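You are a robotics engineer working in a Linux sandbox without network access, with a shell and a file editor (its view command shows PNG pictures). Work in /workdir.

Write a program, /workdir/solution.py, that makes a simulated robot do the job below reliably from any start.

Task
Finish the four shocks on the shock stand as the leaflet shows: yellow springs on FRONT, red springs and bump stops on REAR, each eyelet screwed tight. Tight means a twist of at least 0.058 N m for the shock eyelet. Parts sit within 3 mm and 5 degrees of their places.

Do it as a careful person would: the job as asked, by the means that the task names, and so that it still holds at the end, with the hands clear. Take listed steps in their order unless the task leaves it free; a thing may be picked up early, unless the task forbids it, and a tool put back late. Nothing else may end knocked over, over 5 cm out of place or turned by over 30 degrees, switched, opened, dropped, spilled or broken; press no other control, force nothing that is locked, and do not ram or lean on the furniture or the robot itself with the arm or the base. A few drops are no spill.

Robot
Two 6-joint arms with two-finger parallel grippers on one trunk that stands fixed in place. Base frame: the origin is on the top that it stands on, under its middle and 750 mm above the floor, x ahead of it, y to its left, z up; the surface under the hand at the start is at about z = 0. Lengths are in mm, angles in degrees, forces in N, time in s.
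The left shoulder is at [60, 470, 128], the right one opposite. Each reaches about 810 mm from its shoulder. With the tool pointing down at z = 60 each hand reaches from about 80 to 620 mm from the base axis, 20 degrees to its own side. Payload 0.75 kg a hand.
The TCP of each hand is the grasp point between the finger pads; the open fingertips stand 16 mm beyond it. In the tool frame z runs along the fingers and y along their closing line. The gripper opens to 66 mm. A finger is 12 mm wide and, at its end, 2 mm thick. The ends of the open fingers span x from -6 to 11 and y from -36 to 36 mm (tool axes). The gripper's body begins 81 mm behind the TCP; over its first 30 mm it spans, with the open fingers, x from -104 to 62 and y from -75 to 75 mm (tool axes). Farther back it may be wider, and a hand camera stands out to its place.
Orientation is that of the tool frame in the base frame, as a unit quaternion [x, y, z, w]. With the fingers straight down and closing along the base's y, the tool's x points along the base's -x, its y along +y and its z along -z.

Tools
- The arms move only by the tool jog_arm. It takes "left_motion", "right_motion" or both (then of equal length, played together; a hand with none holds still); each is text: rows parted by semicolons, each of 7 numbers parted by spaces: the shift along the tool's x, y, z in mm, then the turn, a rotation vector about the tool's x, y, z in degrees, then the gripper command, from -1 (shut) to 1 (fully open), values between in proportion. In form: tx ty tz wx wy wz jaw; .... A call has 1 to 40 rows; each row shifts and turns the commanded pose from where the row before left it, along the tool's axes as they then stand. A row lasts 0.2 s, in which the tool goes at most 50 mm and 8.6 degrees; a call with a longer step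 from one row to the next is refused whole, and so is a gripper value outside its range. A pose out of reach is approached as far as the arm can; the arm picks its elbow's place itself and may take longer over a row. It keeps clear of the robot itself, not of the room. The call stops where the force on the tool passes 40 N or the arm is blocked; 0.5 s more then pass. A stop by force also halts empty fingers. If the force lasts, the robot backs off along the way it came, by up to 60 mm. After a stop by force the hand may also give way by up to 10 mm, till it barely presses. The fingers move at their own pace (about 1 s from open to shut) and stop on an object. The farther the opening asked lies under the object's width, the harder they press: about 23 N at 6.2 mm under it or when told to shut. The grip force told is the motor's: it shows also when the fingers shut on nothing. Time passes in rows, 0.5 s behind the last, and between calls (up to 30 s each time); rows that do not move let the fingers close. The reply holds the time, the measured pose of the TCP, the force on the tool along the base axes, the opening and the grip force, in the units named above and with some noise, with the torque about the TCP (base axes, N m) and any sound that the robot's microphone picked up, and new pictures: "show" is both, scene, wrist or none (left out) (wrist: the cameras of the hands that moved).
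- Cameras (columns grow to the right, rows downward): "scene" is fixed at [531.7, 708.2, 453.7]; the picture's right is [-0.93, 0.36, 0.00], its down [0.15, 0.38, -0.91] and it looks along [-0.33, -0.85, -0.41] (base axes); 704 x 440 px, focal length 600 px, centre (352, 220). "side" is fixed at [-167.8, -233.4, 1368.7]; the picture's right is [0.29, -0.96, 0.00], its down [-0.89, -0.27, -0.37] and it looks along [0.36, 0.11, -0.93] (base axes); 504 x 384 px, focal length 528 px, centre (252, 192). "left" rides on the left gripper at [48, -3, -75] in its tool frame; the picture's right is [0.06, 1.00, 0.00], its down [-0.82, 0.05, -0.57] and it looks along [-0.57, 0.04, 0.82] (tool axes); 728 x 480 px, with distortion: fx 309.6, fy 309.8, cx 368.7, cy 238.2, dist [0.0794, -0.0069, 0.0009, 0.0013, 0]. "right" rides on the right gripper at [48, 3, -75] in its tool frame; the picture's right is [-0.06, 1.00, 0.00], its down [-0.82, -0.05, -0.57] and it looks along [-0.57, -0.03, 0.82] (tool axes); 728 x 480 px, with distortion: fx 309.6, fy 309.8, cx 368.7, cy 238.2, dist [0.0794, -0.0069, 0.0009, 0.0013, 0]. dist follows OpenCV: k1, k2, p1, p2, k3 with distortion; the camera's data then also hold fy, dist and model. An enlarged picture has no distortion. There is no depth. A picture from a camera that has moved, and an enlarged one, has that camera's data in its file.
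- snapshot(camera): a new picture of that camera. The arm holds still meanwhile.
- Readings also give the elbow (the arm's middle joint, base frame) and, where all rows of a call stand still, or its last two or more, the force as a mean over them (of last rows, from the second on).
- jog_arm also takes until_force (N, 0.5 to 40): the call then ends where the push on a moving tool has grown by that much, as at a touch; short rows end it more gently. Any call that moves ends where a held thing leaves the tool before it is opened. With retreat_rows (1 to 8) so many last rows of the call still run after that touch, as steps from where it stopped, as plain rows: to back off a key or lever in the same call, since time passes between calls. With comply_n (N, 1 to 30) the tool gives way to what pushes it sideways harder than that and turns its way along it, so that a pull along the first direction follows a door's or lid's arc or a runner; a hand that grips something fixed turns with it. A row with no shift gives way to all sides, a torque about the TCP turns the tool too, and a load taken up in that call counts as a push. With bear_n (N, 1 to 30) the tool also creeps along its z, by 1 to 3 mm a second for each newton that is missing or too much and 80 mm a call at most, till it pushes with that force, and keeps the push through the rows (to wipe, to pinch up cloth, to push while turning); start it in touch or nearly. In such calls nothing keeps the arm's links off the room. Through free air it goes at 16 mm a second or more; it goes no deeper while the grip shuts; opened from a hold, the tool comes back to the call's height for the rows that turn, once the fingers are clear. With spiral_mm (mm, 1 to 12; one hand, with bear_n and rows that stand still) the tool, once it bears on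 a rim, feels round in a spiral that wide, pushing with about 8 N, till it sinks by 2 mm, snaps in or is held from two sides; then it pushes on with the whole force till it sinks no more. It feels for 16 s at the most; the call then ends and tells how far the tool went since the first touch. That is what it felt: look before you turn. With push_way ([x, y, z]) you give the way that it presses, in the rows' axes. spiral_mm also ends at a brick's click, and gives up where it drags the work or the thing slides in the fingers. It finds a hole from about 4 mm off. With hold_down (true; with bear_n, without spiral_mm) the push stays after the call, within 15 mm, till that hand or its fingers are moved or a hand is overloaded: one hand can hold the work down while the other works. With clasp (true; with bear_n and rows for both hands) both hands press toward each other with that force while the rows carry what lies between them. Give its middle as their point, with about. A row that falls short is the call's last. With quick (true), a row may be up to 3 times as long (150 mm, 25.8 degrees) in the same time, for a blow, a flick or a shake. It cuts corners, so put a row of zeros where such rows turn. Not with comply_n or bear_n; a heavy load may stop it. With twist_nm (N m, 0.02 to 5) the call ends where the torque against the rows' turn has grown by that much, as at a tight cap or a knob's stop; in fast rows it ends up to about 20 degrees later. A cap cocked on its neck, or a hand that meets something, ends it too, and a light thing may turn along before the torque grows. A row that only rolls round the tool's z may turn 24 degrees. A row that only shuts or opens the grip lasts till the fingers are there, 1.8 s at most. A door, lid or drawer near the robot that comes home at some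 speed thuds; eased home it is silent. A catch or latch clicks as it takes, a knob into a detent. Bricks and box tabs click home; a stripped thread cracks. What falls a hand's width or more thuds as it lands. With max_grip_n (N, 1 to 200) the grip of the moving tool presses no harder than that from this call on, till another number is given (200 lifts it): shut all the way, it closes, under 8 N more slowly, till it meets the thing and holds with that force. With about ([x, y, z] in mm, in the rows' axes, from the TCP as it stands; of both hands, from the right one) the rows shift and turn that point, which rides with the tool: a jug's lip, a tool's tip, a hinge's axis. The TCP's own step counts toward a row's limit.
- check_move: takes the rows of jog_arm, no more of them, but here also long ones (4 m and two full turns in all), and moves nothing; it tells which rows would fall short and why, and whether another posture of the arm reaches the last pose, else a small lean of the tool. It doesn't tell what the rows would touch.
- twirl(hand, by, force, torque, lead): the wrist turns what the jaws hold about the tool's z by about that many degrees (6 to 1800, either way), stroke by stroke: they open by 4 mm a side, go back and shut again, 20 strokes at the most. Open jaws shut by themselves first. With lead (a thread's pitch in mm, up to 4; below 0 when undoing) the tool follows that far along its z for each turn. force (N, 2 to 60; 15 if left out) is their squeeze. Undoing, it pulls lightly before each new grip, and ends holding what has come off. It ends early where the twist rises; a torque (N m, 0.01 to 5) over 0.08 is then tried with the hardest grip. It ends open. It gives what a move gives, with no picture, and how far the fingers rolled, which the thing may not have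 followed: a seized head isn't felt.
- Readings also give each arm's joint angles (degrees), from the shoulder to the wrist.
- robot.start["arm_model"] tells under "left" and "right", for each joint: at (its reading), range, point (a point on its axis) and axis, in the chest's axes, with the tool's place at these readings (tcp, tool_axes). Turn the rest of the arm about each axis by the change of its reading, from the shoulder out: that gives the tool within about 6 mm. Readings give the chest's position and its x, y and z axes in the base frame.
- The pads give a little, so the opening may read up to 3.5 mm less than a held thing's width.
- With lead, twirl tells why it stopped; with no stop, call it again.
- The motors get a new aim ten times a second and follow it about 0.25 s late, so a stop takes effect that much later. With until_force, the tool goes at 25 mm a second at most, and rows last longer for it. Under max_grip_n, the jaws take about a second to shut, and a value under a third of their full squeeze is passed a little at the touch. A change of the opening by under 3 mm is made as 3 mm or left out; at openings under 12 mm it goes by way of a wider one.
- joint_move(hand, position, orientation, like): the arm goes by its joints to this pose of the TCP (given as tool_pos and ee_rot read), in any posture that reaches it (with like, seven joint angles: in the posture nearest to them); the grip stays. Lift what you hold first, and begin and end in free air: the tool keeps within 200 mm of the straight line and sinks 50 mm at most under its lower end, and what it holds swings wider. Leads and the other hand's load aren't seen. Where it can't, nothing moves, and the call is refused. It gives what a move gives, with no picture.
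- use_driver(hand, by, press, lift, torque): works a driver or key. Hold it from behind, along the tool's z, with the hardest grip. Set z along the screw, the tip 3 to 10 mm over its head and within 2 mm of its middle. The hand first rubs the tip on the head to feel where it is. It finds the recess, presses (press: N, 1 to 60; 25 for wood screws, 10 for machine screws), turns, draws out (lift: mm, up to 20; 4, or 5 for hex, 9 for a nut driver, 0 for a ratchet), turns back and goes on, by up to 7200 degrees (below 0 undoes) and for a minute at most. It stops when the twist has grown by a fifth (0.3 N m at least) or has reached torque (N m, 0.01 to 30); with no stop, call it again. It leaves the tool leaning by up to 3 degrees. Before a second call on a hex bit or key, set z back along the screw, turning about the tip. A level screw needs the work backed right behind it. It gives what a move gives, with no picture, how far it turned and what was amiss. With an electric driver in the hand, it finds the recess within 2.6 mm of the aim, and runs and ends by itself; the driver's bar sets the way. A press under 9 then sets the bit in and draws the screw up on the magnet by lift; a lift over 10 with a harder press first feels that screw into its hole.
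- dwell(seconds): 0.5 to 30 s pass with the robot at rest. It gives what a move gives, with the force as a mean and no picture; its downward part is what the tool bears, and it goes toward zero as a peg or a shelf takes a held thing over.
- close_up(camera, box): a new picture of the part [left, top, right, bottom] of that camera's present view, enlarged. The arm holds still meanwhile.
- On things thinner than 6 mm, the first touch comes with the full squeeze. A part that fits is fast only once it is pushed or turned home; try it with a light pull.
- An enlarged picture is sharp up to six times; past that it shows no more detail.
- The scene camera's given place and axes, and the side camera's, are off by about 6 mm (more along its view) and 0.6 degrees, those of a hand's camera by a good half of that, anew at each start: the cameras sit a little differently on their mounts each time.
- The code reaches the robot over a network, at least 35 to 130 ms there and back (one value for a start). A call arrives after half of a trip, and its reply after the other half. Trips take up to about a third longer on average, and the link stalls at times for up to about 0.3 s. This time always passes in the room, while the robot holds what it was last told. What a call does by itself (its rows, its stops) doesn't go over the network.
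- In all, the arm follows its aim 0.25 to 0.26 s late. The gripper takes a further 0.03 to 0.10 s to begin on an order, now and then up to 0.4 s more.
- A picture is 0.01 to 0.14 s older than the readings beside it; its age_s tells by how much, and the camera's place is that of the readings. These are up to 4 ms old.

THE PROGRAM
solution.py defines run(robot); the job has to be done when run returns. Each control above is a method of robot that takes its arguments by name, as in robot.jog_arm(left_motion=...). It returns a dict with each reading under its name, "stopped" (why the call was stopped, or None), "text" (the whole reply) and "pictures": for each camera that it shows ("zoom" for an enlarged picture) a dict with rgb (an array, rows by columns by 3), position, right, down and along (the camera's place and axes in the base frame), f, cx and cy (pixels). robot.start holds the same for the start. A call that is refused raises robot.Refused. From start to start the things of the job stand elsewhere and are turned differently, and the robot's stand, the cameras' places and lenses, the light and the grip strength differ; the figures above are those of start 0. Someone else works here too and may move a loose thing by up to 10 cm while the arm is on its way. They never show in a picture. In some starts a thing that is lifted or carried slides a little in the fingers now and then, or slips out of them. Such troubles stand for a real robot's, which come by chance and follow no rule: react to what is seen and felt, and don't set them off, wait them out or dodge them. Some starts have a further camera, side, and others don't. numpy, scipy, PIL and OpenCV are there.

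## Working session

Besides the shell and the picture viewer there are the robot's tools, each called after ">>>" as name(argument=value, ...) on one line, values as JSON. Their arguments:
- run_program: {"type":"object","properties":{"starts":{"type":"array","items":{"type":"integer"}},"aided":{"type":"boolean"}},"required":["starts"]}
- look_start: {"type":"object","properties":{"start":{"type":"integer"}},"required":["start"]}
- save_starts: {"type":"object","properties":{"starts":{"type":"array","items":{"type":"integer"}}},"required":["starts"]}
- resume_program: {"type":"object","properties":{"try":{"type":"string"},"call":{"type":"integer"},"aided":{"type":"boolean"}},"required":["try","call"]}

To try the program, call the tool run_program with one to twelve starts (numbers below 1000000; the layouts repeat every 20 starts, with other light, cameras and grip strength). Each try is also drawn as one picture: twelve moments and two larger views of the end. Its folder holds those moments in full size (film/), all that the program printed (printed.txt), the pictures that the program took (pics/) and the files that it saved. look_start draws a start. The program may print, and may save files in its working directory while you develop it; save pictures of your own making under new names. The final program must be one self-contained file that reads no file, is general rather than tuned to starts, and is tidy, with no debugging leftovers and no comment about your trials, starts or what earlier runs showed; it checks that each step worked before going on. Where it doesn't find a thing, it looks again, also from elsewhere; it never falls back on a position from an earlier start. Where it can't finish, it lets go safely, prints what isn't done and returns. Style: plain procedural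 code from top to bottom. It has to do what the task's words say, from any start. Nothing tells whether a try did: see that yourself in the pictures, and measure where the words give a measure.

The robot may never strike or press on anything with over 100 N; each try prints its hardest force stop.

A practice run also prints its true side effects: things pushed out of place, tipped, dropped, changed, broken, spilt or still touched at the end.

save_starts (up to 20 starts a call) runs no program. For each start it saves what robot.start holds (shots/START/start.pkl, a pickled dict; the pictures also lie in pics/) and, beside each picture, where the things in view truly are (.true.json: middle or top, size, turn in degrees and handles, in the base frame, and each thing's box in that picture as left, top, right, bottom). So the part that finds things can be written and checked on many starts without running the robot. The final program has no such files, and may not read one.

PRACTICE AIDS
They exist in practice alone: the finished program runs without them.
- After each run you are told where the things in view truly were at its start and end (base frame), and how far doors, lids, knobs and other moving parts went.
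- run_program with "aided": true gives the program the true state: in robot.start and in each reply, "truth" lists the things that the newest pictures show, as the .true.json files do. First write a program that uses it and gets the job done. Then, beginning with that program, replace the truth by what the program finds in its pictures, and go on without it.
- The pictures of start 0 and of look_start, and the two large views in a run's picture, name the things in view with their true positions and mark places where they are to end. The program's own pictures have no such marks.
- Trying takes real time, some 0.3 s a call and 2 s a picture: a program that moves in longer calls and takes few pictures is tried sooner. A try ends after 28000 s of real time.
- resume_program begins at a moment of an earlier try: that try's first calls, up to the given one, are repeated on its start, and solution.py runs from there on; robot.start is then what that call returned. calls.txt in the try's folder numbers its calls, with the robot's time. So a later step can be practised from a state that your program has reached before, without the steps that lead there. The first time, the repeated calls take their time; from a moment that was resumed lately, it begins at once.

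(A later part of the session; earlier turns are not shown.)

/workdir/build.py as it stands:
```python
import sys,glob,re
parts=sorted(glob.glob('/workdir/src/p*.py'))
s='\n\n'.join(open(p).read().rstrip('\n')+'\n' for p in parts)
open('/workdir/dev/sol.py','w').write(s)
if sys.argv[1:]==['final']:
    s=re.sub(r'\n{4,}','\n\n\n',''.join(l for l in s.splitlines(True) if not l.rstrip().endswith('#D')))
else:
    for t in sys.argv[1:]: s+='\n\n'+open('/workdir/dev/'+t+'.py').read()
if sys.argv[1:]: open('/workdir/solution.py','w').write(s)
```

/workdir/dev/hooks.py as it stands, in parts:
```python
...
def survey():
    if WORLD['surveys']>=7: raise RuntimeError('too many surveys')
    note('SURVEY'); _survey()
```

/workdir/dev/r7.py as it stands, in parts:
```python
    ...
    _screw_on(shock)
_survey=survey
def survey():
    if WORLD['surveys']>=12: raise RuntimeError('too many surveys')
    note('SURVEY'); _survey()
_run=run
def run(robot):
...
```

>>> run_program(starts=[401,406,414,64,65,69,72,73,75,76,78,81])

```text
start 401: the program ran to its end; ended at 14 s after 6 calls; force stops 0; side effects: none; picture: runs/041_start401/film.png
truly, at the start (base frame, mm): preload collar middle [231.0, 224.0, 21.0], turned 145.0 degrees; short spring middle [430.0, 243.0, 47.0], turned -90.0 degrees; spring cup middle [237.0, -43.0, 22.0], turned -75.0 degrees; preload collar middle [286.0, -170.0, 21.0], turned 25.0 degrees; short spring middle [430.0, -135.0, 47.0], turned -90.0 degrees; spring cup middle [177.0, -112.0, 6.0], turned 143.0 degrees; preload collar middle [221.0, 45.0, 21.0], turned 100.0 degrees; long spring middle [408.0, 190.0, 54.0], turned -179.0 degrees; spring cup middle [253.0, 120.0, 22.0], turned 106.0 degrees; bump stop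 middle [430.0, 301.0, 22.0], turned -90.0 degrees; preload collar middle [207.0, -300.0, 5.0], turned -68.0 degrees; long spring middle [415.0, -176.0, 54.0], turned 122.0 degrees; spring cup middle [322.0, -282.0, 22.0], turned 21.0 degrees; bump stop middle [430.0, -251.0, 22.0], turned -90.0 degrees; shock eyelet middle [291.0, 306.0, 21.0], turned 30.0 degrees; shock eyelet middle [270.0, -251.0, 30.0], turned -90.0 degrees
truly, at the end (base frame, mm): preload collar middle [231.0, 224.0, 21.0], turned 145.0 degrees; short spring middle [430.0, 243.0, 47.0], turned -90.0 degrees; spring cup middle [237.0, -43.0, 22.0], turned -75.0 degrees; preload collar middle [286.0, -170.0, 21.0], turned 25.0 degrees; short spring middle [430.0, -135.0, 47.0], turned -90.0 degrees; spring cup middle [177.0, -112.0, 6.0], turned 143.0 degrees; preload collar middle [221.0, 45.0, 21.0], turned 100.0 degrees; long spring middle [408.0, 190.0, 54.0], turned -179.0 degrees; spring cup middle [253.0, 120.0, 22.0], turned 106.0 degrees; bump stop middle [430.0, 301.0, 22.0], turned -90.0 degrees; preload collar middle [207.0, -300.0, 5.0], turned -68.0 degrees; long spring middle [415.0, -176.0, 54.0], turned 122.0 degrees; spring cup middle [322.0, -282.0, 22.0], turned 21.0 degrees; bump stop middle [430.0, -251.0, 22.0], turned -90.0 degrees; shock eyelet middle [291.0, 306.0, 21.0], turned 30.0 degrees; shock eyelet middle [270.0, -251.0, 30.0], turned -90.0 degrees
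Traceback (most recent call last):
  File "solution.py", line 2182, in survey
    note('SURVEY'); _survey()
                    ~~~~~~~^^
  File "solution.py", line 2182, in survey
    note('SURVEY'); _survey()
    ~~~~^^^^^^^^^^
  File "solution.py", line 2163, in note
    with open('log.txt','a') as f: f.write('%4d %4.0f %s\n'%(CALLS[0],_tm.time()-_T0,' '.join(map(_f,a))))
         ~~~~^^^^^^^^^^^^^^^
RecursionError: maximum recursion depth exceeded

start 406: the program ran to its end; ended at 14 s after 6 calls; force stops 0; side effects: none; picture: runs/041_start406/film.png
truly, at the start (base frame, mm): preload collar middle [189.0, 288.0, 5.0], turned 58.0 degrees; short spring middle [430.0, 193.0, 47.0], turned -90.0 degrees; spring cup middle [264.0, 62.0, 22.0], turned -107.0 degrees; preload collar middle [336.0, -179.0, 21.0], turned -21.0 degrees; short spring middle [413.0, -198.0, 47.0], turned 57.0 degrees; spring cup middle [288.0, -377.0, 6.0], turned 11.0 degrees; preload collar middle [266.0, -80.0, 21.0], turned 56.0 degrees; long spring middle [430.0, 135.0, 54.0], turned -90.0 degrees; spring cup middle [285.0, -32.0, 22.0], turned 7.0 degrees; bump stop middle [430.0, 251.0, 22.0], turned -90.0 degrees; preload collar middle [201.0, -295.0, 13.0], turned 171.0 degrees; long spring middle [430.0, -243.0, 54.0], turned -90.0 degrees; spring cup middle [465.0, -371.0, 6.0], turned -124.0 degrees; bump stop middle [430.0, -301.0, 22.0], turned -90.0 degrees; shock eyelet middle [270.0, 251.0, 30.0], turned -90.0 degrees; shock eyelet middle [254.0, -318.0, 21.0], turned 180.0 degrees
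truly, at the end (base frame, mm): preload collar middle [189.0, 288.0, 5.0], turned 58.0 degrees; short spring middle [430.0, 193.0, 47.0], turned -90.0 degrees; spring cup middle [264.0, 62.0, 22.0], turned -107.0 degrees; preload collar middle [336.0, -179.0, 21.0], turned -21.0 degrees; short spring middle [413.0, -198.0, 47.0], turned 57.0 degrees; spring cup middle [288.0, -377.0, 6.0], turned 11.0 degrees; preload collar middle [266.0, -80.0, 21.0], turned 56.0 degrees; long spring middle [430.0, 135.0, 54.0], turned -90.0 degrees; spring cup middle [285.0, -32.0, 22.0], turned 7.0 degrees; bump stop middle [430.0, 251.0, 22.0], turned -90.0 degrees; preload collar middle [201.0, -295.0, 13.0], turned 171.0 degrees; long spring middle [430.0, -243.0, 54.0], turned -90.0 degrees; spring cup middle [465.0, -371.0, 6.0], turned -124.0 degrees; bump stop middle [430.0, -301.0, 22.0], turned -90.0 degrees; shock eyelet middle [270.0, 251.0, 30.0], turned -90.0 degrees; shock eyelet middle [254.0, -318.0, 21.0], turned 180.0 degrees
Traceback (most recent call last):
  File "solution.py", line 2182, in survey
    note('SURVEY'); _survey()
                    ~~~~~~~^^
  File "solution.py", line 2182, in survey
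    note('SURVEY'); _survey()
    ~~~~^^^^^^^^^^
  File "solution.py", line 2163, in note
    with open('log.txt','a') as f: f.write('%4d %4.0f %s\n'%(CALLS[0],_tm.time()-_T0,' '.join(map(_f,a))))
         ~~~~^^^^^^^^^^^^^^^
RecursionError: maximum recursion depth exceeded

start 414: the program ran to its end; ended at 15 s after 6 calls; force stops 0; side effects: none; picture: runs/041_start414/film.png
truly, at the start (base frame, mm): preload collar middle [252.0, 75.0, 21.0], turned -64.0 degrees; short spring middle [430.0, 243.0, 47.0], turned -90.0 degrees; spring cup middle [371.0, 352.0, 6.0], turned -82.0 degrees; preload collar middle [176.0, -277.0, 5.0], turned -38.0 degrees; short spring middle [430.0, -135.0, 47.0], turned -90.0 degrees; spring cup middle [505.0, -293.0, 6.0], turned -36.0 degrees; preload collar middle [255.0, 7.0, 21.0], turned -132.0 degrees; long spring middle [430.0, 185.0, 54.0], turned -90.0 degrees; spring cup middle [322.0, 364.0, 6.0], turned 17.0 degrees; bump stop middle [430.0, 301.0, 22.0], turned -90.0 degrees; preload collar middle [176.0, -216.0, 5.0], turned 156.0 degrees; long spring middle [412.0, -208.0, 54.0], turned -15.0 degrees; spring cup middle [453.0, -339.0, 6.0], turned 176.0 degrees; shock eyelet middle [270.0, 301.0, 30.0], turned -90.0 degrees; shock eyelet middle [255.0, -245.0, 21.0], turned 56.0 degrees; shock eyelet middle [350.0, 301.0, 30.0], turned -90.0 degrees
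truly, at the end (base frame, mm): preload collar middle [252.0, 75.0, 21.0], turned -64.0 degrees; short spring middle [430.0, 243.0, 47.0], turned -90.0 degrees; spring cup middle [371.0, 352.0, 6.0], turned -82.0 degrees; preload collar middle [176.0, -277.0, 5.0], turned -38.0 degrees; short spring middle [430.0, -135.0, 47.0], turned -90.0 degrees; spring cup middle [505.0, -293.0, 6.0], turned -36.0 degrees; preload collar middle [255.0, 7.0, 21.0], turned -132.0 degrees; long spring middle [430.0, 185.0, 54.0], turned -90.0 degrees; spring cup middle [322.0, 364.0, 6.0], turned 17.0 degrees; bump stop middle [430.0, 301.0, 22.0], turned -90.0 degrees; preload collar middle [176.0, -216.0, 5.0], turned 156.0 degrees; long spring middle [412.0, -208.0, 54.0], turned -15.0 degrees; bump stop middle [430.0, -251.0, 22.0], turned -90.0 degrees; shock eyelet middle [270.0, 301.0, 30.0], turned -90.0 degrees; shock eyelet middle [255.0, -245.0, 21.0], turned 56.0 degrees; shock eyelet middle [350.0, 301.0, 30.0], turned -90.0 degrees
Traceback (most recent call last):
  File "solution.py", line 2182, in survey
    note('SURVEY'); _survey()
                    ~~~~~~~^^
  File "solution.py", line 2182, in survey
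    note('SURVEY'); _survey()
    ~~~~^^^^^^^^^^
  File "solution.py", line 2163, in note
    with open('log.txt','a') as f: f.write('%4d %4.0f %s\n'%(CALLS[0],_tm.time()-_T0,' '.join(map(_f,a))))
         ~~~~^^^^^^^^^^^^^^^
RecursionError: maximum recursion depth exceeded

start 64: the program ran to its end; ended at 14 s after 6 calls; force stops 0; side effects: none; picture: runs/041_start64/film.png
truly, at the start (base frame, mm): preload collar middle [193.0, 261.0, 5.0], turned -114.0 degrees; short spring middle [439.0, 263.0, 47.0], turned 60.0 degrees; spring cup middle [419.0, 366.0, 6.0], turned 81.0 degrees; preload collar middle [530.0, -239.0, 5.0], turned -170.0 degrees; short spring middle [430.0, -135.0, 47.0], turned -90.0 degrees; spring cup middle [381.0, -337.0, 6.0], turned -8.0 degrees; preload collar middle [198.0, 334.0, 12.0], turned -98.0 degrees; long spring middle [430.0, 185.0, 54.0], turned -90.0 degrees; spring cup middle [237.0, 129.0, 22.0], turned -113.0 degrees; bump stop middle [430.0, 301.0, 22.0], turned -90.0 degrees; preload collar middle [507.0, -289.0, 5.0], turned -24.0 degrees; long spring middle [430.0, -193.0, 54.0], turned -90.0 degrees; spring cup middle [305.0, -223.0, 22.0], turned -155.0 degrees; shock eyelet middle [270.0, 301.0, 30.0], turned -90.0 degrees; shock eyelet middle [266.0, -264.0, 21.0], turned 31.0 degrees; shock eyelet middle [350.0, 301.0, 30.0], turned -90.0 degrees
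truly, at the end (base frame, mm): preload collar middle [193.0, 261.0, 5.0], turned -114.0 degrees; short spring middle [439.0, 263.0, 47.0], turned 60.0 degrees; spring cup middle [419.0, 366.0, 6.0], turned 81.0 degrees; preload collar middle [530.0, -239.0, 5.0], turned -170.0 degrees; short spring middle [430.0, -135.0, 47.0], turned -90.0 degrees; spring cup middle [381.0, -337.0, 6.0], turned -8.0 degrees; preload collar middle [198.0, 334.0, 12.0], turned -98.0 degrees; long spring middle [430.0, 185.0, 54.0], turned -90.0 degrees; spring cup middle [237.0, 129.0, 22.0], turned -113.0 degrees; bump stop middle [430.0, 301.0, 22.0], turned -90.0 degrees; preload collar middle [507.0, -289.0, 5.0], turned -24.0 degrees; long spring middle [430.0, -193.0, 54.0], turned -90.0 degrees; spring cup middle [305.0, -223.0, 22.0], turned -155.0 degrees; bump stop middle [450.0, -262.0, 22.0], turned -87.0 degrees; shock eyelet middle [270.0, 301.0, 30.0], turned -90.0 degrees; shock eyelet middle [266.0, -264.0, 21.0], turned 31.0 degrees
Traceback (most recent call last):
  File "solution.py", line 2182, in survey
    note('SURVEY'); _survey()
                    ~~~~~~~^^
  File "solution.py", line 2182, in survey
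    note('SURVEY'); _survey()
    ~~~~^^^^^^^^^^
  File "solution.py", line 2163, in note
    with open('log.txt','a') as f: f.write('%4d %4.0f %s\n'%(CALLS[0],_tm.time()-_T0,' '.join(map(_f,a))))
         ~~~~^^^^^^^^^^^^^^^
RecursionError: maximum recursion depth exceeded

start 65: the program ran to its end; ended at 14 s after 6 calls; force stops 0; side effects: none; picture: runs/041_start65/film.png
truly, at the start (base frame, mm): preload collar middle [196.0, 151.0, 5.0], turned -46.0 degrees; short spring middle [442.0, 163.0, 47.0], turned -43.0 degrees; spring cup middle [245.0, 39.0, 22.0], turned 126.0 degrees; preload collar middle [500.0, -340.0, 13.0], turned -146.0 degrees; short spring middle [430.0, -235.0, 47.0], turned -90.0 degrees; spring cup middle [443.0, -409.0, 6.0], turned -105.0 degrees; preload collar middle [235.0, -98.0, 21.0], turned -147.0 degrees; long spring middle [430.0, 85.0, 54.0], turned -90.0 degrees; spring cup middle [322.0, 244.0, 13.0], turned 5.0 degrees; bump stop middle [430.0, 201.0, 22.0], turned -90.0 degrees; preload collar middle [374.0, -435.0, 5.0], turned -167.0 degrees; long spring middle [430.0, -293.0, 54.0], turned -90.0 degrees; spring cup middle [282.0, -427.0, 6.0], turned -159.0 degrees; bump stop middle [446.0, -344.0, 22.0], turned 115.0 degrees; shock eyelet middle [280.0, 215.0, 21.0], turned -37.0 degrees; shock eyelet middle [270.0, -351.0, 30.0], turned -90.0 degrees
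truly, at the end (base frame, mm): preload collar middle [196.0, 151.0, 5.0], turned -46.0 degrees; short spring middle [442.0, 163.0, 47.0], turned -43.0 degrees; spring cup middle [245.0, 39.0, 22.0], turned 126.0 degrees; preload collar middle [500.0, -340.0, 13.0], turned -146.0 degrees; short spring middle [430.0, -235.0, 47.0], turned -90.0 degrees; spring cup middle [443.0, -409.0, 6.0], turned -105.0 degrees; preload collar middle [235.0, -98.0, 21.0], turned -147.0 degrees; long spring middle [430.0, 85.0, 54.0], turned -90.0 degrees; spring cup middle [322.0, 244.0, 13.0], turned 5.0 degrees; bump stop middle [430.0, 201.0, 22.0], turned -90.0 degrees; preload collar middle [374.0, -435.0, 5.0], turned -167.0 degrees; long spring middle [430.0, -293.0, 54.0], turned -90.0 degrees; spring cup middle [282.0, -427.0, 6.0], turned -159.0 degrees; bump stop middle [446.0, -344.0, 22.0], turned 115.0 degrees; shock eyelet middle [280.0, 215.0, 21.0], turned -37.0 degrees; shock eyelet middle [270.0, -351.0, 30.0], turned -90.0 degrees
Traceback (most recent call last):
  File "solution.py", line 2182, in survey
    note('SURVEY'); _survey()
                    ~~~~~~~^^
  File "solution.py", line 2182, in survey
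    note('SURVEY'); _survey()
    ~~~~^^^^^^^^^^
  File "solution.py", line 2163, in note
    with open('log.txt','a') as f: f.write('%4d %4.0f %s\n'%(CALLS[0],_tm.time()-_T0,' '.join(map(_f,a))))
         ~~~~^^^^^^^^^^^^^^^
RecursionError: maximum recursion depth exceeded

start 69: the program ran to its end; ended at 13 s after 6 calls; force stops 0; side effects: none; picture: runs/041_start69/film.png
truly, at the start (base frame, mm): preload collar middle [355.0, 249.0, 21.0], turned 3.0 degrees; short spring middle [447.0, 256.0, 47.0], turned -104.0 degrees; spring cup middle [226.0, 138.0, 22.0], turned 105.0 degrees; preload collar middle [511.0, -241.0, 5.0], turned -79.0 degrees; short spring middle [430.0, -135.0, 47.0], turned -90.0 degrees; spring cup middle [201.0, -296.0, 6.0], turned 166.0 degrees; preload collar middle [254.0, -47.0, 21.0], turned 162.0 degrees; long spring middle [430.0, 185.0, 54.0], turned -90.0 degrees; spring cup middle [414.0, 0.0, 22.0], turned -28.0 degrees; bump stop middle [430.0, 301.0, 22.0], turned -90.0 degrees; preload collar middle [476.0, -308.0, 5.0], turned -30.0 degrees; long spring middle [430.0, -193.0, 54.0], turned -90.0 degrees; spring cup middle [396.0, -304.0, 6.0], turned -162.0 degrees; bump stop middle [430.0, -251.0, 22.0], turned -90.0 degrees; shock eyelet middle [270.0, 301.0, 30.0], turned -90.0 degrees; shock eyelet middle [270.0, -251.0, 30.0], turned -90.0 degrees
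truly, at the end (base frame, mm): preload collar middle [355.0, 249.0, 21.0], turned 3.0 degrees; short spring middle [447.0, 256.0, 47.0], turned -104.0 degrees; spring cup middle [226.0, 138.0, 22.0], turned 105.0 degrees; preload collar middle [511.0, -241.0, 5.0], turned -79.0 degrees; short spring middle [430.0, -135.0, 47.0], turned -90.0 degrees; spring cup middle [201.0, -296.0, 6.0], turned 166.0 degrees; preload collar middle [254.0, -47.0, 21.0], turned 162.0 degrees; long spring middle [430.0, 185.0, 54.0], turned -90.0 degrees; spring cup middle [414.0, 0.0, 22.0], turned -28.0 degrees; bump stop middle [430.0, 301.0, 22.0], turned -90.0 degrees; preload collar middle [476.0, -308.0, 5.0], turned -30.0 degrees; long spring middle [430.0, -193.0, 54.0], turned -90.0 degrees; spring cup middle [396.0, -304.0, 6.0], turned -162.0 degrees; bump stop middle [430.0, -251.0, 22.0], turned -90.0 degrees; shock eyelet middle [270.0, 301.0, 30.0], turned -90.0 degrees; shock eyelet middle [270.0, -251.0, 30.0], turned -90.0 degrees
Traceback (most recent call last):
  File "solution.py", line 2182, in survey
    note('SURVEY'); _survey()
                    ~~~~~~~^^
  File "solution.py", line 2182, in survey
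    note('SURVEY'); _survey()
    ~~~~^^^^^^^^^^
  File "solution.py", line 2163, in note
    with open('log.txt','a') as f: f.write('%4d %4.0f %s\n'%(CALLS[0],_tm.time()-_T0,' '.join(map(_f,a))))
         ~~~~^^^^^^^^^^^^^^^
RecursionError: maximum recursion depth exceeded

start 72: the program ran to its end; ended at 14 s after 6 calls; force stops 0; side effects: none; picture: runs/041_start72/film.png
truly, at the start (base frame, mm): preload collar middle [180.0, 80.0, 5.0], turned 39.0 degrees; short spring middle [430.0, 143.0, 47.0], turned -90.0 degrees; spring cup middle [199.0, 186.0, 10.0], turned 24.0 degrees; preload collar middle [171.0, -346.0, 5.0], turned 45.0 degrees; short spring middle [430.0, -235.0, 47.0], turned -90.0 degrees; spring cup middle [415.0, -409.0, 6.0], turned -74.0 degrees; preload collar middle [190.0, 243.0, 5.0], turned 8.0 degrees; long spring middle [415.0, 101.0, 54.0], turned 52.0 degrees; spring cup middle [479.0, 71.0, 22.0], turned 24.0 degrees; bump stop middle [430.0, 201.0, 22.0], turned -90.0 degrees; preload collar middle [486.0, -350.0, 21.0], turned 28.0 degrees; long spring middle [430.0, -293.0, 54.0], turned -90.0 degrees; spring cup middle [347.0, -243.0, 22.0], turned 157.0 degrees; shock eyelet middle [270.0, 201.0, 30.0], turned -90.0 degrees; shock eyelet middle [256.0, -368.0, 21.0], turned 106.0 degrees; shock eyelet middle [350.0, 201.0, 30.0], turned -90.0 degrees
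truly, at the end (base frame, mm): preload collar middle [180.0, 80.0, 5.0], turned 39.0 degrees; short spring middle [430.0, 143.0, 47.0], turned -90.0 degrees; spring cup middle [199.0, 186.0, 10.0], turned 24.0 degrees; preload collar middle [171.0, -346.0, 5.0], turned 45.0 degrees; short spring middle [430.0, -235.0, 47.0], turned -90.0 degrees; spring cup middle [415.0, -409.0, 6.0], turned -74.0 degrees; preload collar middle [190.0, 243.0, 5.0], turned 8.0 degrees; long spring middle [415.0, 101.0, 54.0], turned 52.0 degrees; spring cup middle [479.0, 71.0, 22.0], turned 24.0 degrees; bump stop middle [430.0, 201.0, 22.0], turned -90.0 degrees; preload collar middle [486.0, -350.0, 21.0], turned 28.0 degrees; long spring middle [430.0, -293.0, 54.0], turned -90.0 degrees; spring cup middle [347.0, -243.0, 22.0], turned 157.0 degrees; shock eyelet middle [270.0, 201.0, 30.0], turned -90.0 degrees; shock eyelet middle [256.0, -368.0, 21.0], turned 106.0 degrees; shock eyelet middle [350.0, 201.0, 30.0], turned -90.0 degrees
Traceback (most recent call last):
  File "solution.py", line 2182, in survey
    note('SURVEY'); _survey()
                    ~~~~~~~^^
  File "solution.py", line 2182, in survey
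    note('SURVEY'); _survey()
    ~~~~^^^^^^^^^^
  File "solution.py", line 2163, in note
    with open('log.txt','a') as f: f.write('%4d %4.0f %s\n'%(CALLS[0],_tm.time()-_T0,' '.join(map(_f,a))))
         ~~~~^^^^^^^^^^^^^^^
RecursionError: maximum recursion depth exceeded

start 73: the program ran to its end; ended at 13 s after 6 calls; force stops 0; side effects: none; picture: runs/041_start73/film.png
truly, at the start (base frame, mm): preload collar middle [442.0, 113.0, 21.0], turned 71.0 degrees; short spring middle [430.0, 243.0, 47.0], turned -90.0 degrees; spring cup middle [201.0, 150.0, 13.0], turned 96.0 degrees; preload collar middle [201.0, -185.0, 13.0], turned 25.0 degrees; short spring middle [430.0, -135.0, 47.0], turned -90.0 degrees; spring cup middle [477.0, -237.0, 22.0], turned 64.0 degrees; preload collar middle [195.0, 40.0, 5.0], turned -107.0 degrees; long spring middle [430.0, 185.0, 54.0], turned -90.0 degrees; spring cup middle [419.0, -65.0, 22.0], turned -15.0 degrees; bump stop middle [430.0, 301.0, 22.0], turned -90.0 degrees; preload collar middle [323.0, -349.0, 5.0], turned -159.0 degrees; long spring middle [430.0, -193.0, 54.0], turned -90.0 degrees; spring cup middle [256.0, -322.0, 6.0], turned 90.0 degrees; bump stop middle [430.0, -251.0, 22.0], turned -90.0 degrees; shock eyelet middle [270.0, 301.0, 30.0], turned -90.0 degrees; shock eyelet middle [277.0, -270.0, 21.0], turned 54.0 degrees
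truly, at the end (base frame, mm): preload collar middle [442.0, 113.0, 21.0], turned 71.0 degrees; short spring middle [430.0, 243.0, 47.0], turned -90.0 degrees; spring cup middle [201.0, 150.0, 13.0], turned 96.0 degrees; preload collar middle [201.0, -185.0, 13.0], turned 25.0 degrees; short spring middle [430.0, -135.0, 47.0], turned -90.0 degrees; spring cup middle [477.0, -237.0, 22.0], turned 64.0 degrees; preload collar middle [195.0, 40.0, 5.0], turned -107.0 degrees; long spring middle [430.0, 185.0, 54.0], turned -90.0 degrees; spring cup middle [419.0, -65.0, 22.0], turned -15.0 degrees; bump stop middle [430.0, 301.0, 22.0], turned -90.0 degrees; preload collar middle [323.0, -349.0, 5.0], turned -159.0 degrees; long spring middle [430.0, -193.0, 54.0], turned -90.0 degrees; spring cup middle [256.0, -322.0, 6.0], turned 90.0 degrees; bump stop middle [430.0, -251.0, 22.0], turned -90.0 degrees; shock eyelet middle [270.0, 301.0, 30.0], turned -90.0 degrees; shock eyelet middle [277.0, -270.0, 21.0], turned 54.0 degrees
Traceback (most recent call last):
  File "solution.py", line 2182, in survey
    note('SURVEY'); _survey()
                    ~~~~~~~^^
  File "solution.py", line 2182, in survey
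    note('SURVEY'); _survey()
    ~~~~^^^^^^^^^^
  File "solution.py", line 2163, in note
    with open('log.txt','a') as f: f.write('%4d %4.0f %s\n'%(CALLS[0],_tm.time()-_T0,' '.join(map(_f,a))))
         ~~~~^^^^^^^^^^^^^^^
RecursionError: maximum recursion depth exceeded

start 75: the program ran to its end; ended at 14 s after 6 calls; force stops 0; side effects: none; picture: runs/041_start75/film.png
truly, at the start (base frame, mm): preload collar middle [238.0, 204.0, 21.0], turned 13.0 degrees; short spring middle [430.0, 243.0, 47.0], turned -90.0 degrees; spring cup middle [199.0, 114.0, 12.0], turned 112.0 degrees; preload collar middle [385.0, -324.0, 5.0], turned -121.0 degrees; short spring middle [430.0, -135.0, 47.0], turned -90.0 degrees; spring cup middle [226.0, -213.0, 22.0], turned -48.0 degrees; preload collar middle [174.0, 200.0, 5.0], turned 159.0 degrees; long spring middle [430.0, 185.0, 54.0], turned -90.0 degrees; spring cup middle [261.0, 276.0, 22.0], turned -140.0 degrees; bump stop middle [430.0, 301.0, 22.0], turned -90.0 degrees; preload collar middle [332.0, -321.0, 5.0], turned 84.0 degrees; long spring middle [430.0, -193.0, 54.0], turned -90.0 degrees; spring cup middle [474.0, -319.0, 6.0], turned 141.0 degrees; bump stop middle [421.0, -256.0, 22.0], turned -47.0 degrees; shock eyelet middle [267.0, 319.0, 21.0], turned 72.0 degrees; shock eyelet middle [270.0, -251.0, 30.0], turned -90.0 degrees
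truly, at the end (base frame, mm): preload collar middle [238.0, 204.0, 21.0], turned 13.0 degrees; short spring middle [430.0, 243.0, 47.0], turned -90.0 degrees; spring cup middle [199.0, 114.0, 12.0], turned 112.0 degrees; preload collar middle [385.0, -324.0, 5.0], turned -121.0 degrees; short spring middle [430.0, -135.0, 47.0], turned -90.0 degrees; spring cup middle [226.0, -213.0, 22.0], turned -48.0 degrees; preload collar middle [174.0, 200.0, 5.0], turned 159.0 degrees; long spring middle [430.0, 185.0, 54.0], turned -90.0 degrees; spring cup middle [261.0, 276.0, 22.0], turned -140.0 degrees; bump stop middle [430.0, 301.0, 22.0], turned -90.0 degrees; preload collar middle [332.0, -321.0, 5.0], turned 84.0 degrees; long spring middle [430.0, -193.0, 54.0], turned -90.0 degrees; spring cup middle [474.0, -319.0, 6.0], turned 141.0 degrees; bump stop middle [421.0, -256.0, 22.0], turned -47.0 degrees; shock eyelet middle [267.0, 319.0, 21.0], turned 72.0 degrees; shock eyelet middle [270.0, -251.0, 30.0], turned -90.0 degrees
Traceback (most recent call last):
  File "solution.py", line 2182, in survey
    note('SURVEY'); _survey()
                    ~~~~~~~^^
  File "solution.py", line 2182, in survey
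    note('SURVEY'); _survey()
    ~~~~^^^^^^^^^^
  File "solution.py", line 2163, in note
    with open('log.txt','a') as f: f.write('%4d %4.0f %s\n'%(CALLS[0],_tm.time()-_T0,' '.join(map(_f,a))))
         ~~~~^^^^^^^^^^^^^^^
RecursionError: maximum recursion depth exceeded

start 76: the program ran to its end; ended at 14 s after 6 calls; force stops 0; side effects: none; picture: runs/041_start76/film.png
truly, at the start (base frame, mm): preload collar middle [217.0, 20.0, 21.0], turned -133.0 degrees; short spring middle [429.0, 266.0, 47.0], turned -19.0 degrees; spring cup middle [236.0, 364.0, 6.0], turned -47.0 degrees; preload collar middle [237.0, -189.0, 21.0], turned -170.0 degrees; short spring middle [411.0, -151.0, 47.0], turned 119.0 degrees; spring cup middle [169.0, -269.0, 6.0], turned -92.0 degrees; preload collar middle [234.0, 173.0, 21.0], turned -108.0 degrees; long spring middle [430.0, 185.0, 54.0], turned -90.0 degrees; spring cup middle [274.0, -21.0, 22.0], turned -75.0 degrees; bump stop middle [430.0, 301.0, 22.0], turned -90.0 degrees; preload collar middle [280.0, -296.0, 12.0], turned 36.0 degrees; long spring middle [430.0, -193.0, 54.0], turned -90.0 degrees; spring cup middle [385.0, -337.0, 6.0], turned 143.0 degrees; bump stop middle [430.0, -251.0, 22.0], turned -90.0 degrees; shock eyelet middle [270.0, 301.0, 30.0], turned -90.0 degrees; shock eyelet middle [270.0, -251.0, 30.0], turned -90.0 degrees
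truly, at the end (base frame, mm): preload collar middle [217.0, 20.0, 21.0], turned -133.0 degrees; short spring middle [429.0, 266.0, 47.0], turned -19.0 degrees; spring cup middle [236.0, 364.0, 6.0], turned -47.0 degrees; preload collar middle [237.0, -189.0, 21.0], turned -170.0 degrees; short spring middle [411.0, -151.0, 47.0], turned 119.0 degrees; spring cup middle [169.0, -269.0, 6.0], turned -92.0 degrees; preload collar middle [234.0, 173.0, 21.0], turned -108.0 degrees; long spring middle [430.0, 185.0, 54.0], turned -90.0 degrees; spring cup middle [274.0, -21.0, 22.0], turned -75.0 degrees; bump stop middle [430.0, 301.0, 22.0], turned -90.0 degrees; preload collar middle [280.0, -296.0, 12.0], turned 36.0 degrees; long spring middle [430.0, -193.0, 54.0], turned -90.0 degrees; spring cup middle [385.0, -337.0, 6.0], turned 143.0 degrees; bump stop middle [430.0, -251.0, 22.0], turned -90.0 degrees; shock eyelet middle [270.0, 301.0, 30.0], turned -90.0 degrees; shock eyelet middle [270.0, -251.0, 30.0], turned -90.0 degrees
Traceback (most recent call last):
  File "solution.py", line 2182, in survey
    note('SURVEY'); _survey()
                    ~~~~~~~^^
  File "solution.py", line 2182, in survey
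    note('SURVEY'); _survey()
    ~~~~^^^^^^^^^^
  File "solution.py", line 2163, in note
    with open('log.txt','a') as f: f.write('%4d %4.0f %s\n'%(CALLS[0],_tm.time()-_T0,' '.join(map(_f,a))))
         ~~~~^^^^^^^^^^^^^^^
RecursionError: maximum recursion depth exceeded

start 78: the program ran to its end; ended at 13 s after 6 calls; force stops 0; side effects: none; picture: runs/041_start78/film.png
truly, at the start (base frame, mm): preload collar middle [259.0, -66.0, 21.0], turned 51.0 degrees; short spring middle [443.0, 262.0, 47.0], turned 103.0 degrees; spring cup middle [189.0, 17.0, 6.0], turned 106.0 degrees; preload collar middle [203.0, -233.0, 14.0], turned 163.0 degrees; short spring middle [430.0, -135.0, 47.0], turned -90.0 degrees; spring cup middle [178.0, -124.0, 6.0], turned 12.0 degrees; preload collar middle [396.0, 268.0, 21.0], turned -5.0 degrees; long spring middle [430.0, 185.0, 54.0], turned -90.0 degrees; spring cup middle [466.0, 95.0, 22.0], turned -97.0 degrees; bump stop middle [430.0, 301.0, 22.0], turned -90.0 degrees; preload collar middle [343.0, -325.0, 5.0], turned 143.0 degrees; long spring middle [430.0, -193.0, 54.0], turned -90.0 degrees; spring cup middle [302.0, -184.0, 22.0], turned -79.0 degrees; bump stop middle [446.0, -268.0, 22.0], turned -134.0 degrees; shock eyelet middle [286.0, 315.0, 21.0], turned 32.0 degrees; shock eyelet middle [270.0, -251.0, 30.0], turned -90.0 degrees
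truly, at the end (base frame, mm): preload collar middle [259.0, -66.0, 21.0], turned 51.0 degrees; short spring middle [443.0, 262.0, 47.0], turned 103.0 degrees; spring cup middle [189.0, 17.0, 6.0], turned 106.0 degrees; preload collar middle [203.0, -233.0, 14.0], turned 163.0 degrees; short spring middle [430.0, -135.0, 47.0], turned -90.0 degrees; spring cup middle [178.0, -124.0, 6.0], turned 12.0 degrees; preload collar middle [396.0, 268.0, 21.0], turned -5.0 degrees; long spring middle [430.0, 185.0, 54.0], turned -90.0 degrees; spring cup middle [466.0, 95.0, 22.0], turned -97.0 degrees; bump stop middle [430.0, 301.0, 22.0], turned -90.0 degrees; preload collar middle [343.0, -325.0, 5.0], turned 143.0 degrees; long spring middle [430.0, -193.0, 54.0], turned -90.0 degrees; spring cup middle [302.0, -184.0, 22.0], turned -79.0 degrees; bump stop middle [446.0, -268.0, 22.0], turned -134.0 degrees; shock eyelet middle [286.0, 315.0, 21.0], turned 32.0 degrees; shock eyelet middle [270.0, -251.0, 30.0], turned -90.0 degrees
Traceback (most recent call last):
  File "solution.py", line 2182, in survey
    note('SURVEY'); _survey()
                    ~~~~~~~^^
  File "solution.py", line 2182, in survey
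    note('SURVEY'); _survey()
    ~~~~^^^^^^^^^^
  File "solution.py", line 2163, in note
    with open('log.txt','a') as f: f.write('%4d %4.0f %s\n'%(CALLS[0],_tm.time()-_T0,' '.join(map(_f,a))))
         ~~~~^^^^^^^^^^^^^^^
RecursionError: maximum recursion depth exceeded

start 81: the program ran to its end; ended at 13 s after 6 calls; force stops 0; side effects: none; picture: runs/041_start81/film.png
truly, at the start (base frame, mm): preload collar middle [231.0, 224.0, 21.0], turned 145.0 degrees; short spring middle [430.0, 243.0, 47.0], turned -90.0 degrees; spring cup middle [237.0, -43.0, 22.0], turned -75.0 degrees; preload collar middle [286.0, -170.0, 21.0], turned 25.0 degrees; short spring middle [430.0, -135.0, 47.0], turned -90.0 degrees; spring cup middle [177.0, -112.0, 6.0], turned 143.0 degrees; preload collar middle [221.0, 45.0, 21.0], turned 100.0 degrees; long spring middle [408.0, 190.0, 54.0], turned -179.0 degrees; spring cup middle [253.0, 120.0, 22.0], turned 106.0 degrees; bump stop middle [430.0, 301.0, 22.0], turned -90.0 degrees; preload collar middle [207.0, -300.0, 5.0], turned -68.0 degrees; long spring middle [415.0, -176.0, 54.0], turned 122.0 degrees; spring cup middle [322.0, -282.0, 22.0], turned 21.0 degrees; bump stop middle [430.0, -251.0, 22.0], turned -90.0 degrees; shock eyelet middle [291.0, 306.0, 21.0], turned 30.0 degrees; shock eyelet middle [270.0, -251.0, 30.0], turned -90.0 degrees
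truly, at the end (base frame, mm): preload collar middle [231.0, 224.0, 21.0], turned 145.0 degrees; short spring middle [430.0, 243.0, 47.0], turned -90.0 degrees; spring cup middle [237.0, -43.0, 22.0], turned -75.0 degrees; preload collar middle [286.0, -170.0, 21.0], turned 25.0 degrees; short spring middle [430.0, -135.0, 47.0], turned -90.0 degrees; spring cup middle [177.0, -112.0, 6.0], turned 143.0 degrees; preload collar middle [221.0, 45.0, 21.0], turned 100.0 degrees; long spring middle [408.0, 190.0, 54.0], turned -179.0 degrees; spring cup middle [253.0, 120.0, 22.0], turned 106.0 degrees; bump stop middle [430.0, 301.0, 22.0], turned -90.0 degrees; preload collar middle [207.0, -300.0, 5.0], turned -68.0 degrees; long spring middle [415.0, -176.0, 54.0], turned 122.0 degrees; spring cup middle [322.0, -282.0, 22.0], turned 21.0 degrees; bump stop middle [430.0, -251.0, 22.0], turned -90.0 degrees; shock eyelet middle [291.0, 306.0, 21.0], turned 30.0 degrees; shock eyelet middle [270.0, -251.0, 30.0], turned -90.0 degrees
Traceback (most recent call last):
  File "solution.py", line 2182, in survey
    note('SURVEY'); _survey()
                    ~~~~~~~^^
  File "solution.py", line 2182, in survey
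    note('SURVEY'); _survey()
    ~~~~^^^^^^^^^^
  File "solution.py", line 2163, in note
    with open('log.txt','a') as f: f.write('%4d %4.0f %s\n'%(CALLS[0],_tm.time()-_T0,' '.join(map(_f,a))))
         ~~~~^^^^^^^^^^^^^^^
RecursionError: maximum recursion depth exceeded
```

```bash
cd /workdir && python3 - <<'E'
s=open('dev/r7.py').read(); i=s.index('_survey=survey'); j=s.index('_run=run'); open('dev/r7.py','w').write(s[:i]+s[j:])
s=open('dev/hooks.py').read(); open('dev/hooks.py','w').write(s.replace("WORLD['surveys']>=7","WORLD['surveys']>=12"))
E
python3 build.py hooks r7 && grep -n "^_[a-z_]*=" solution.py; rm -rf runs/041_start*/log.txt
```

```text
2179:_survey=survey
2188:_hover=hover; _thread=thread; ARMED=[False]
2202:_screw_on=screw_on
2210:_run=run
```

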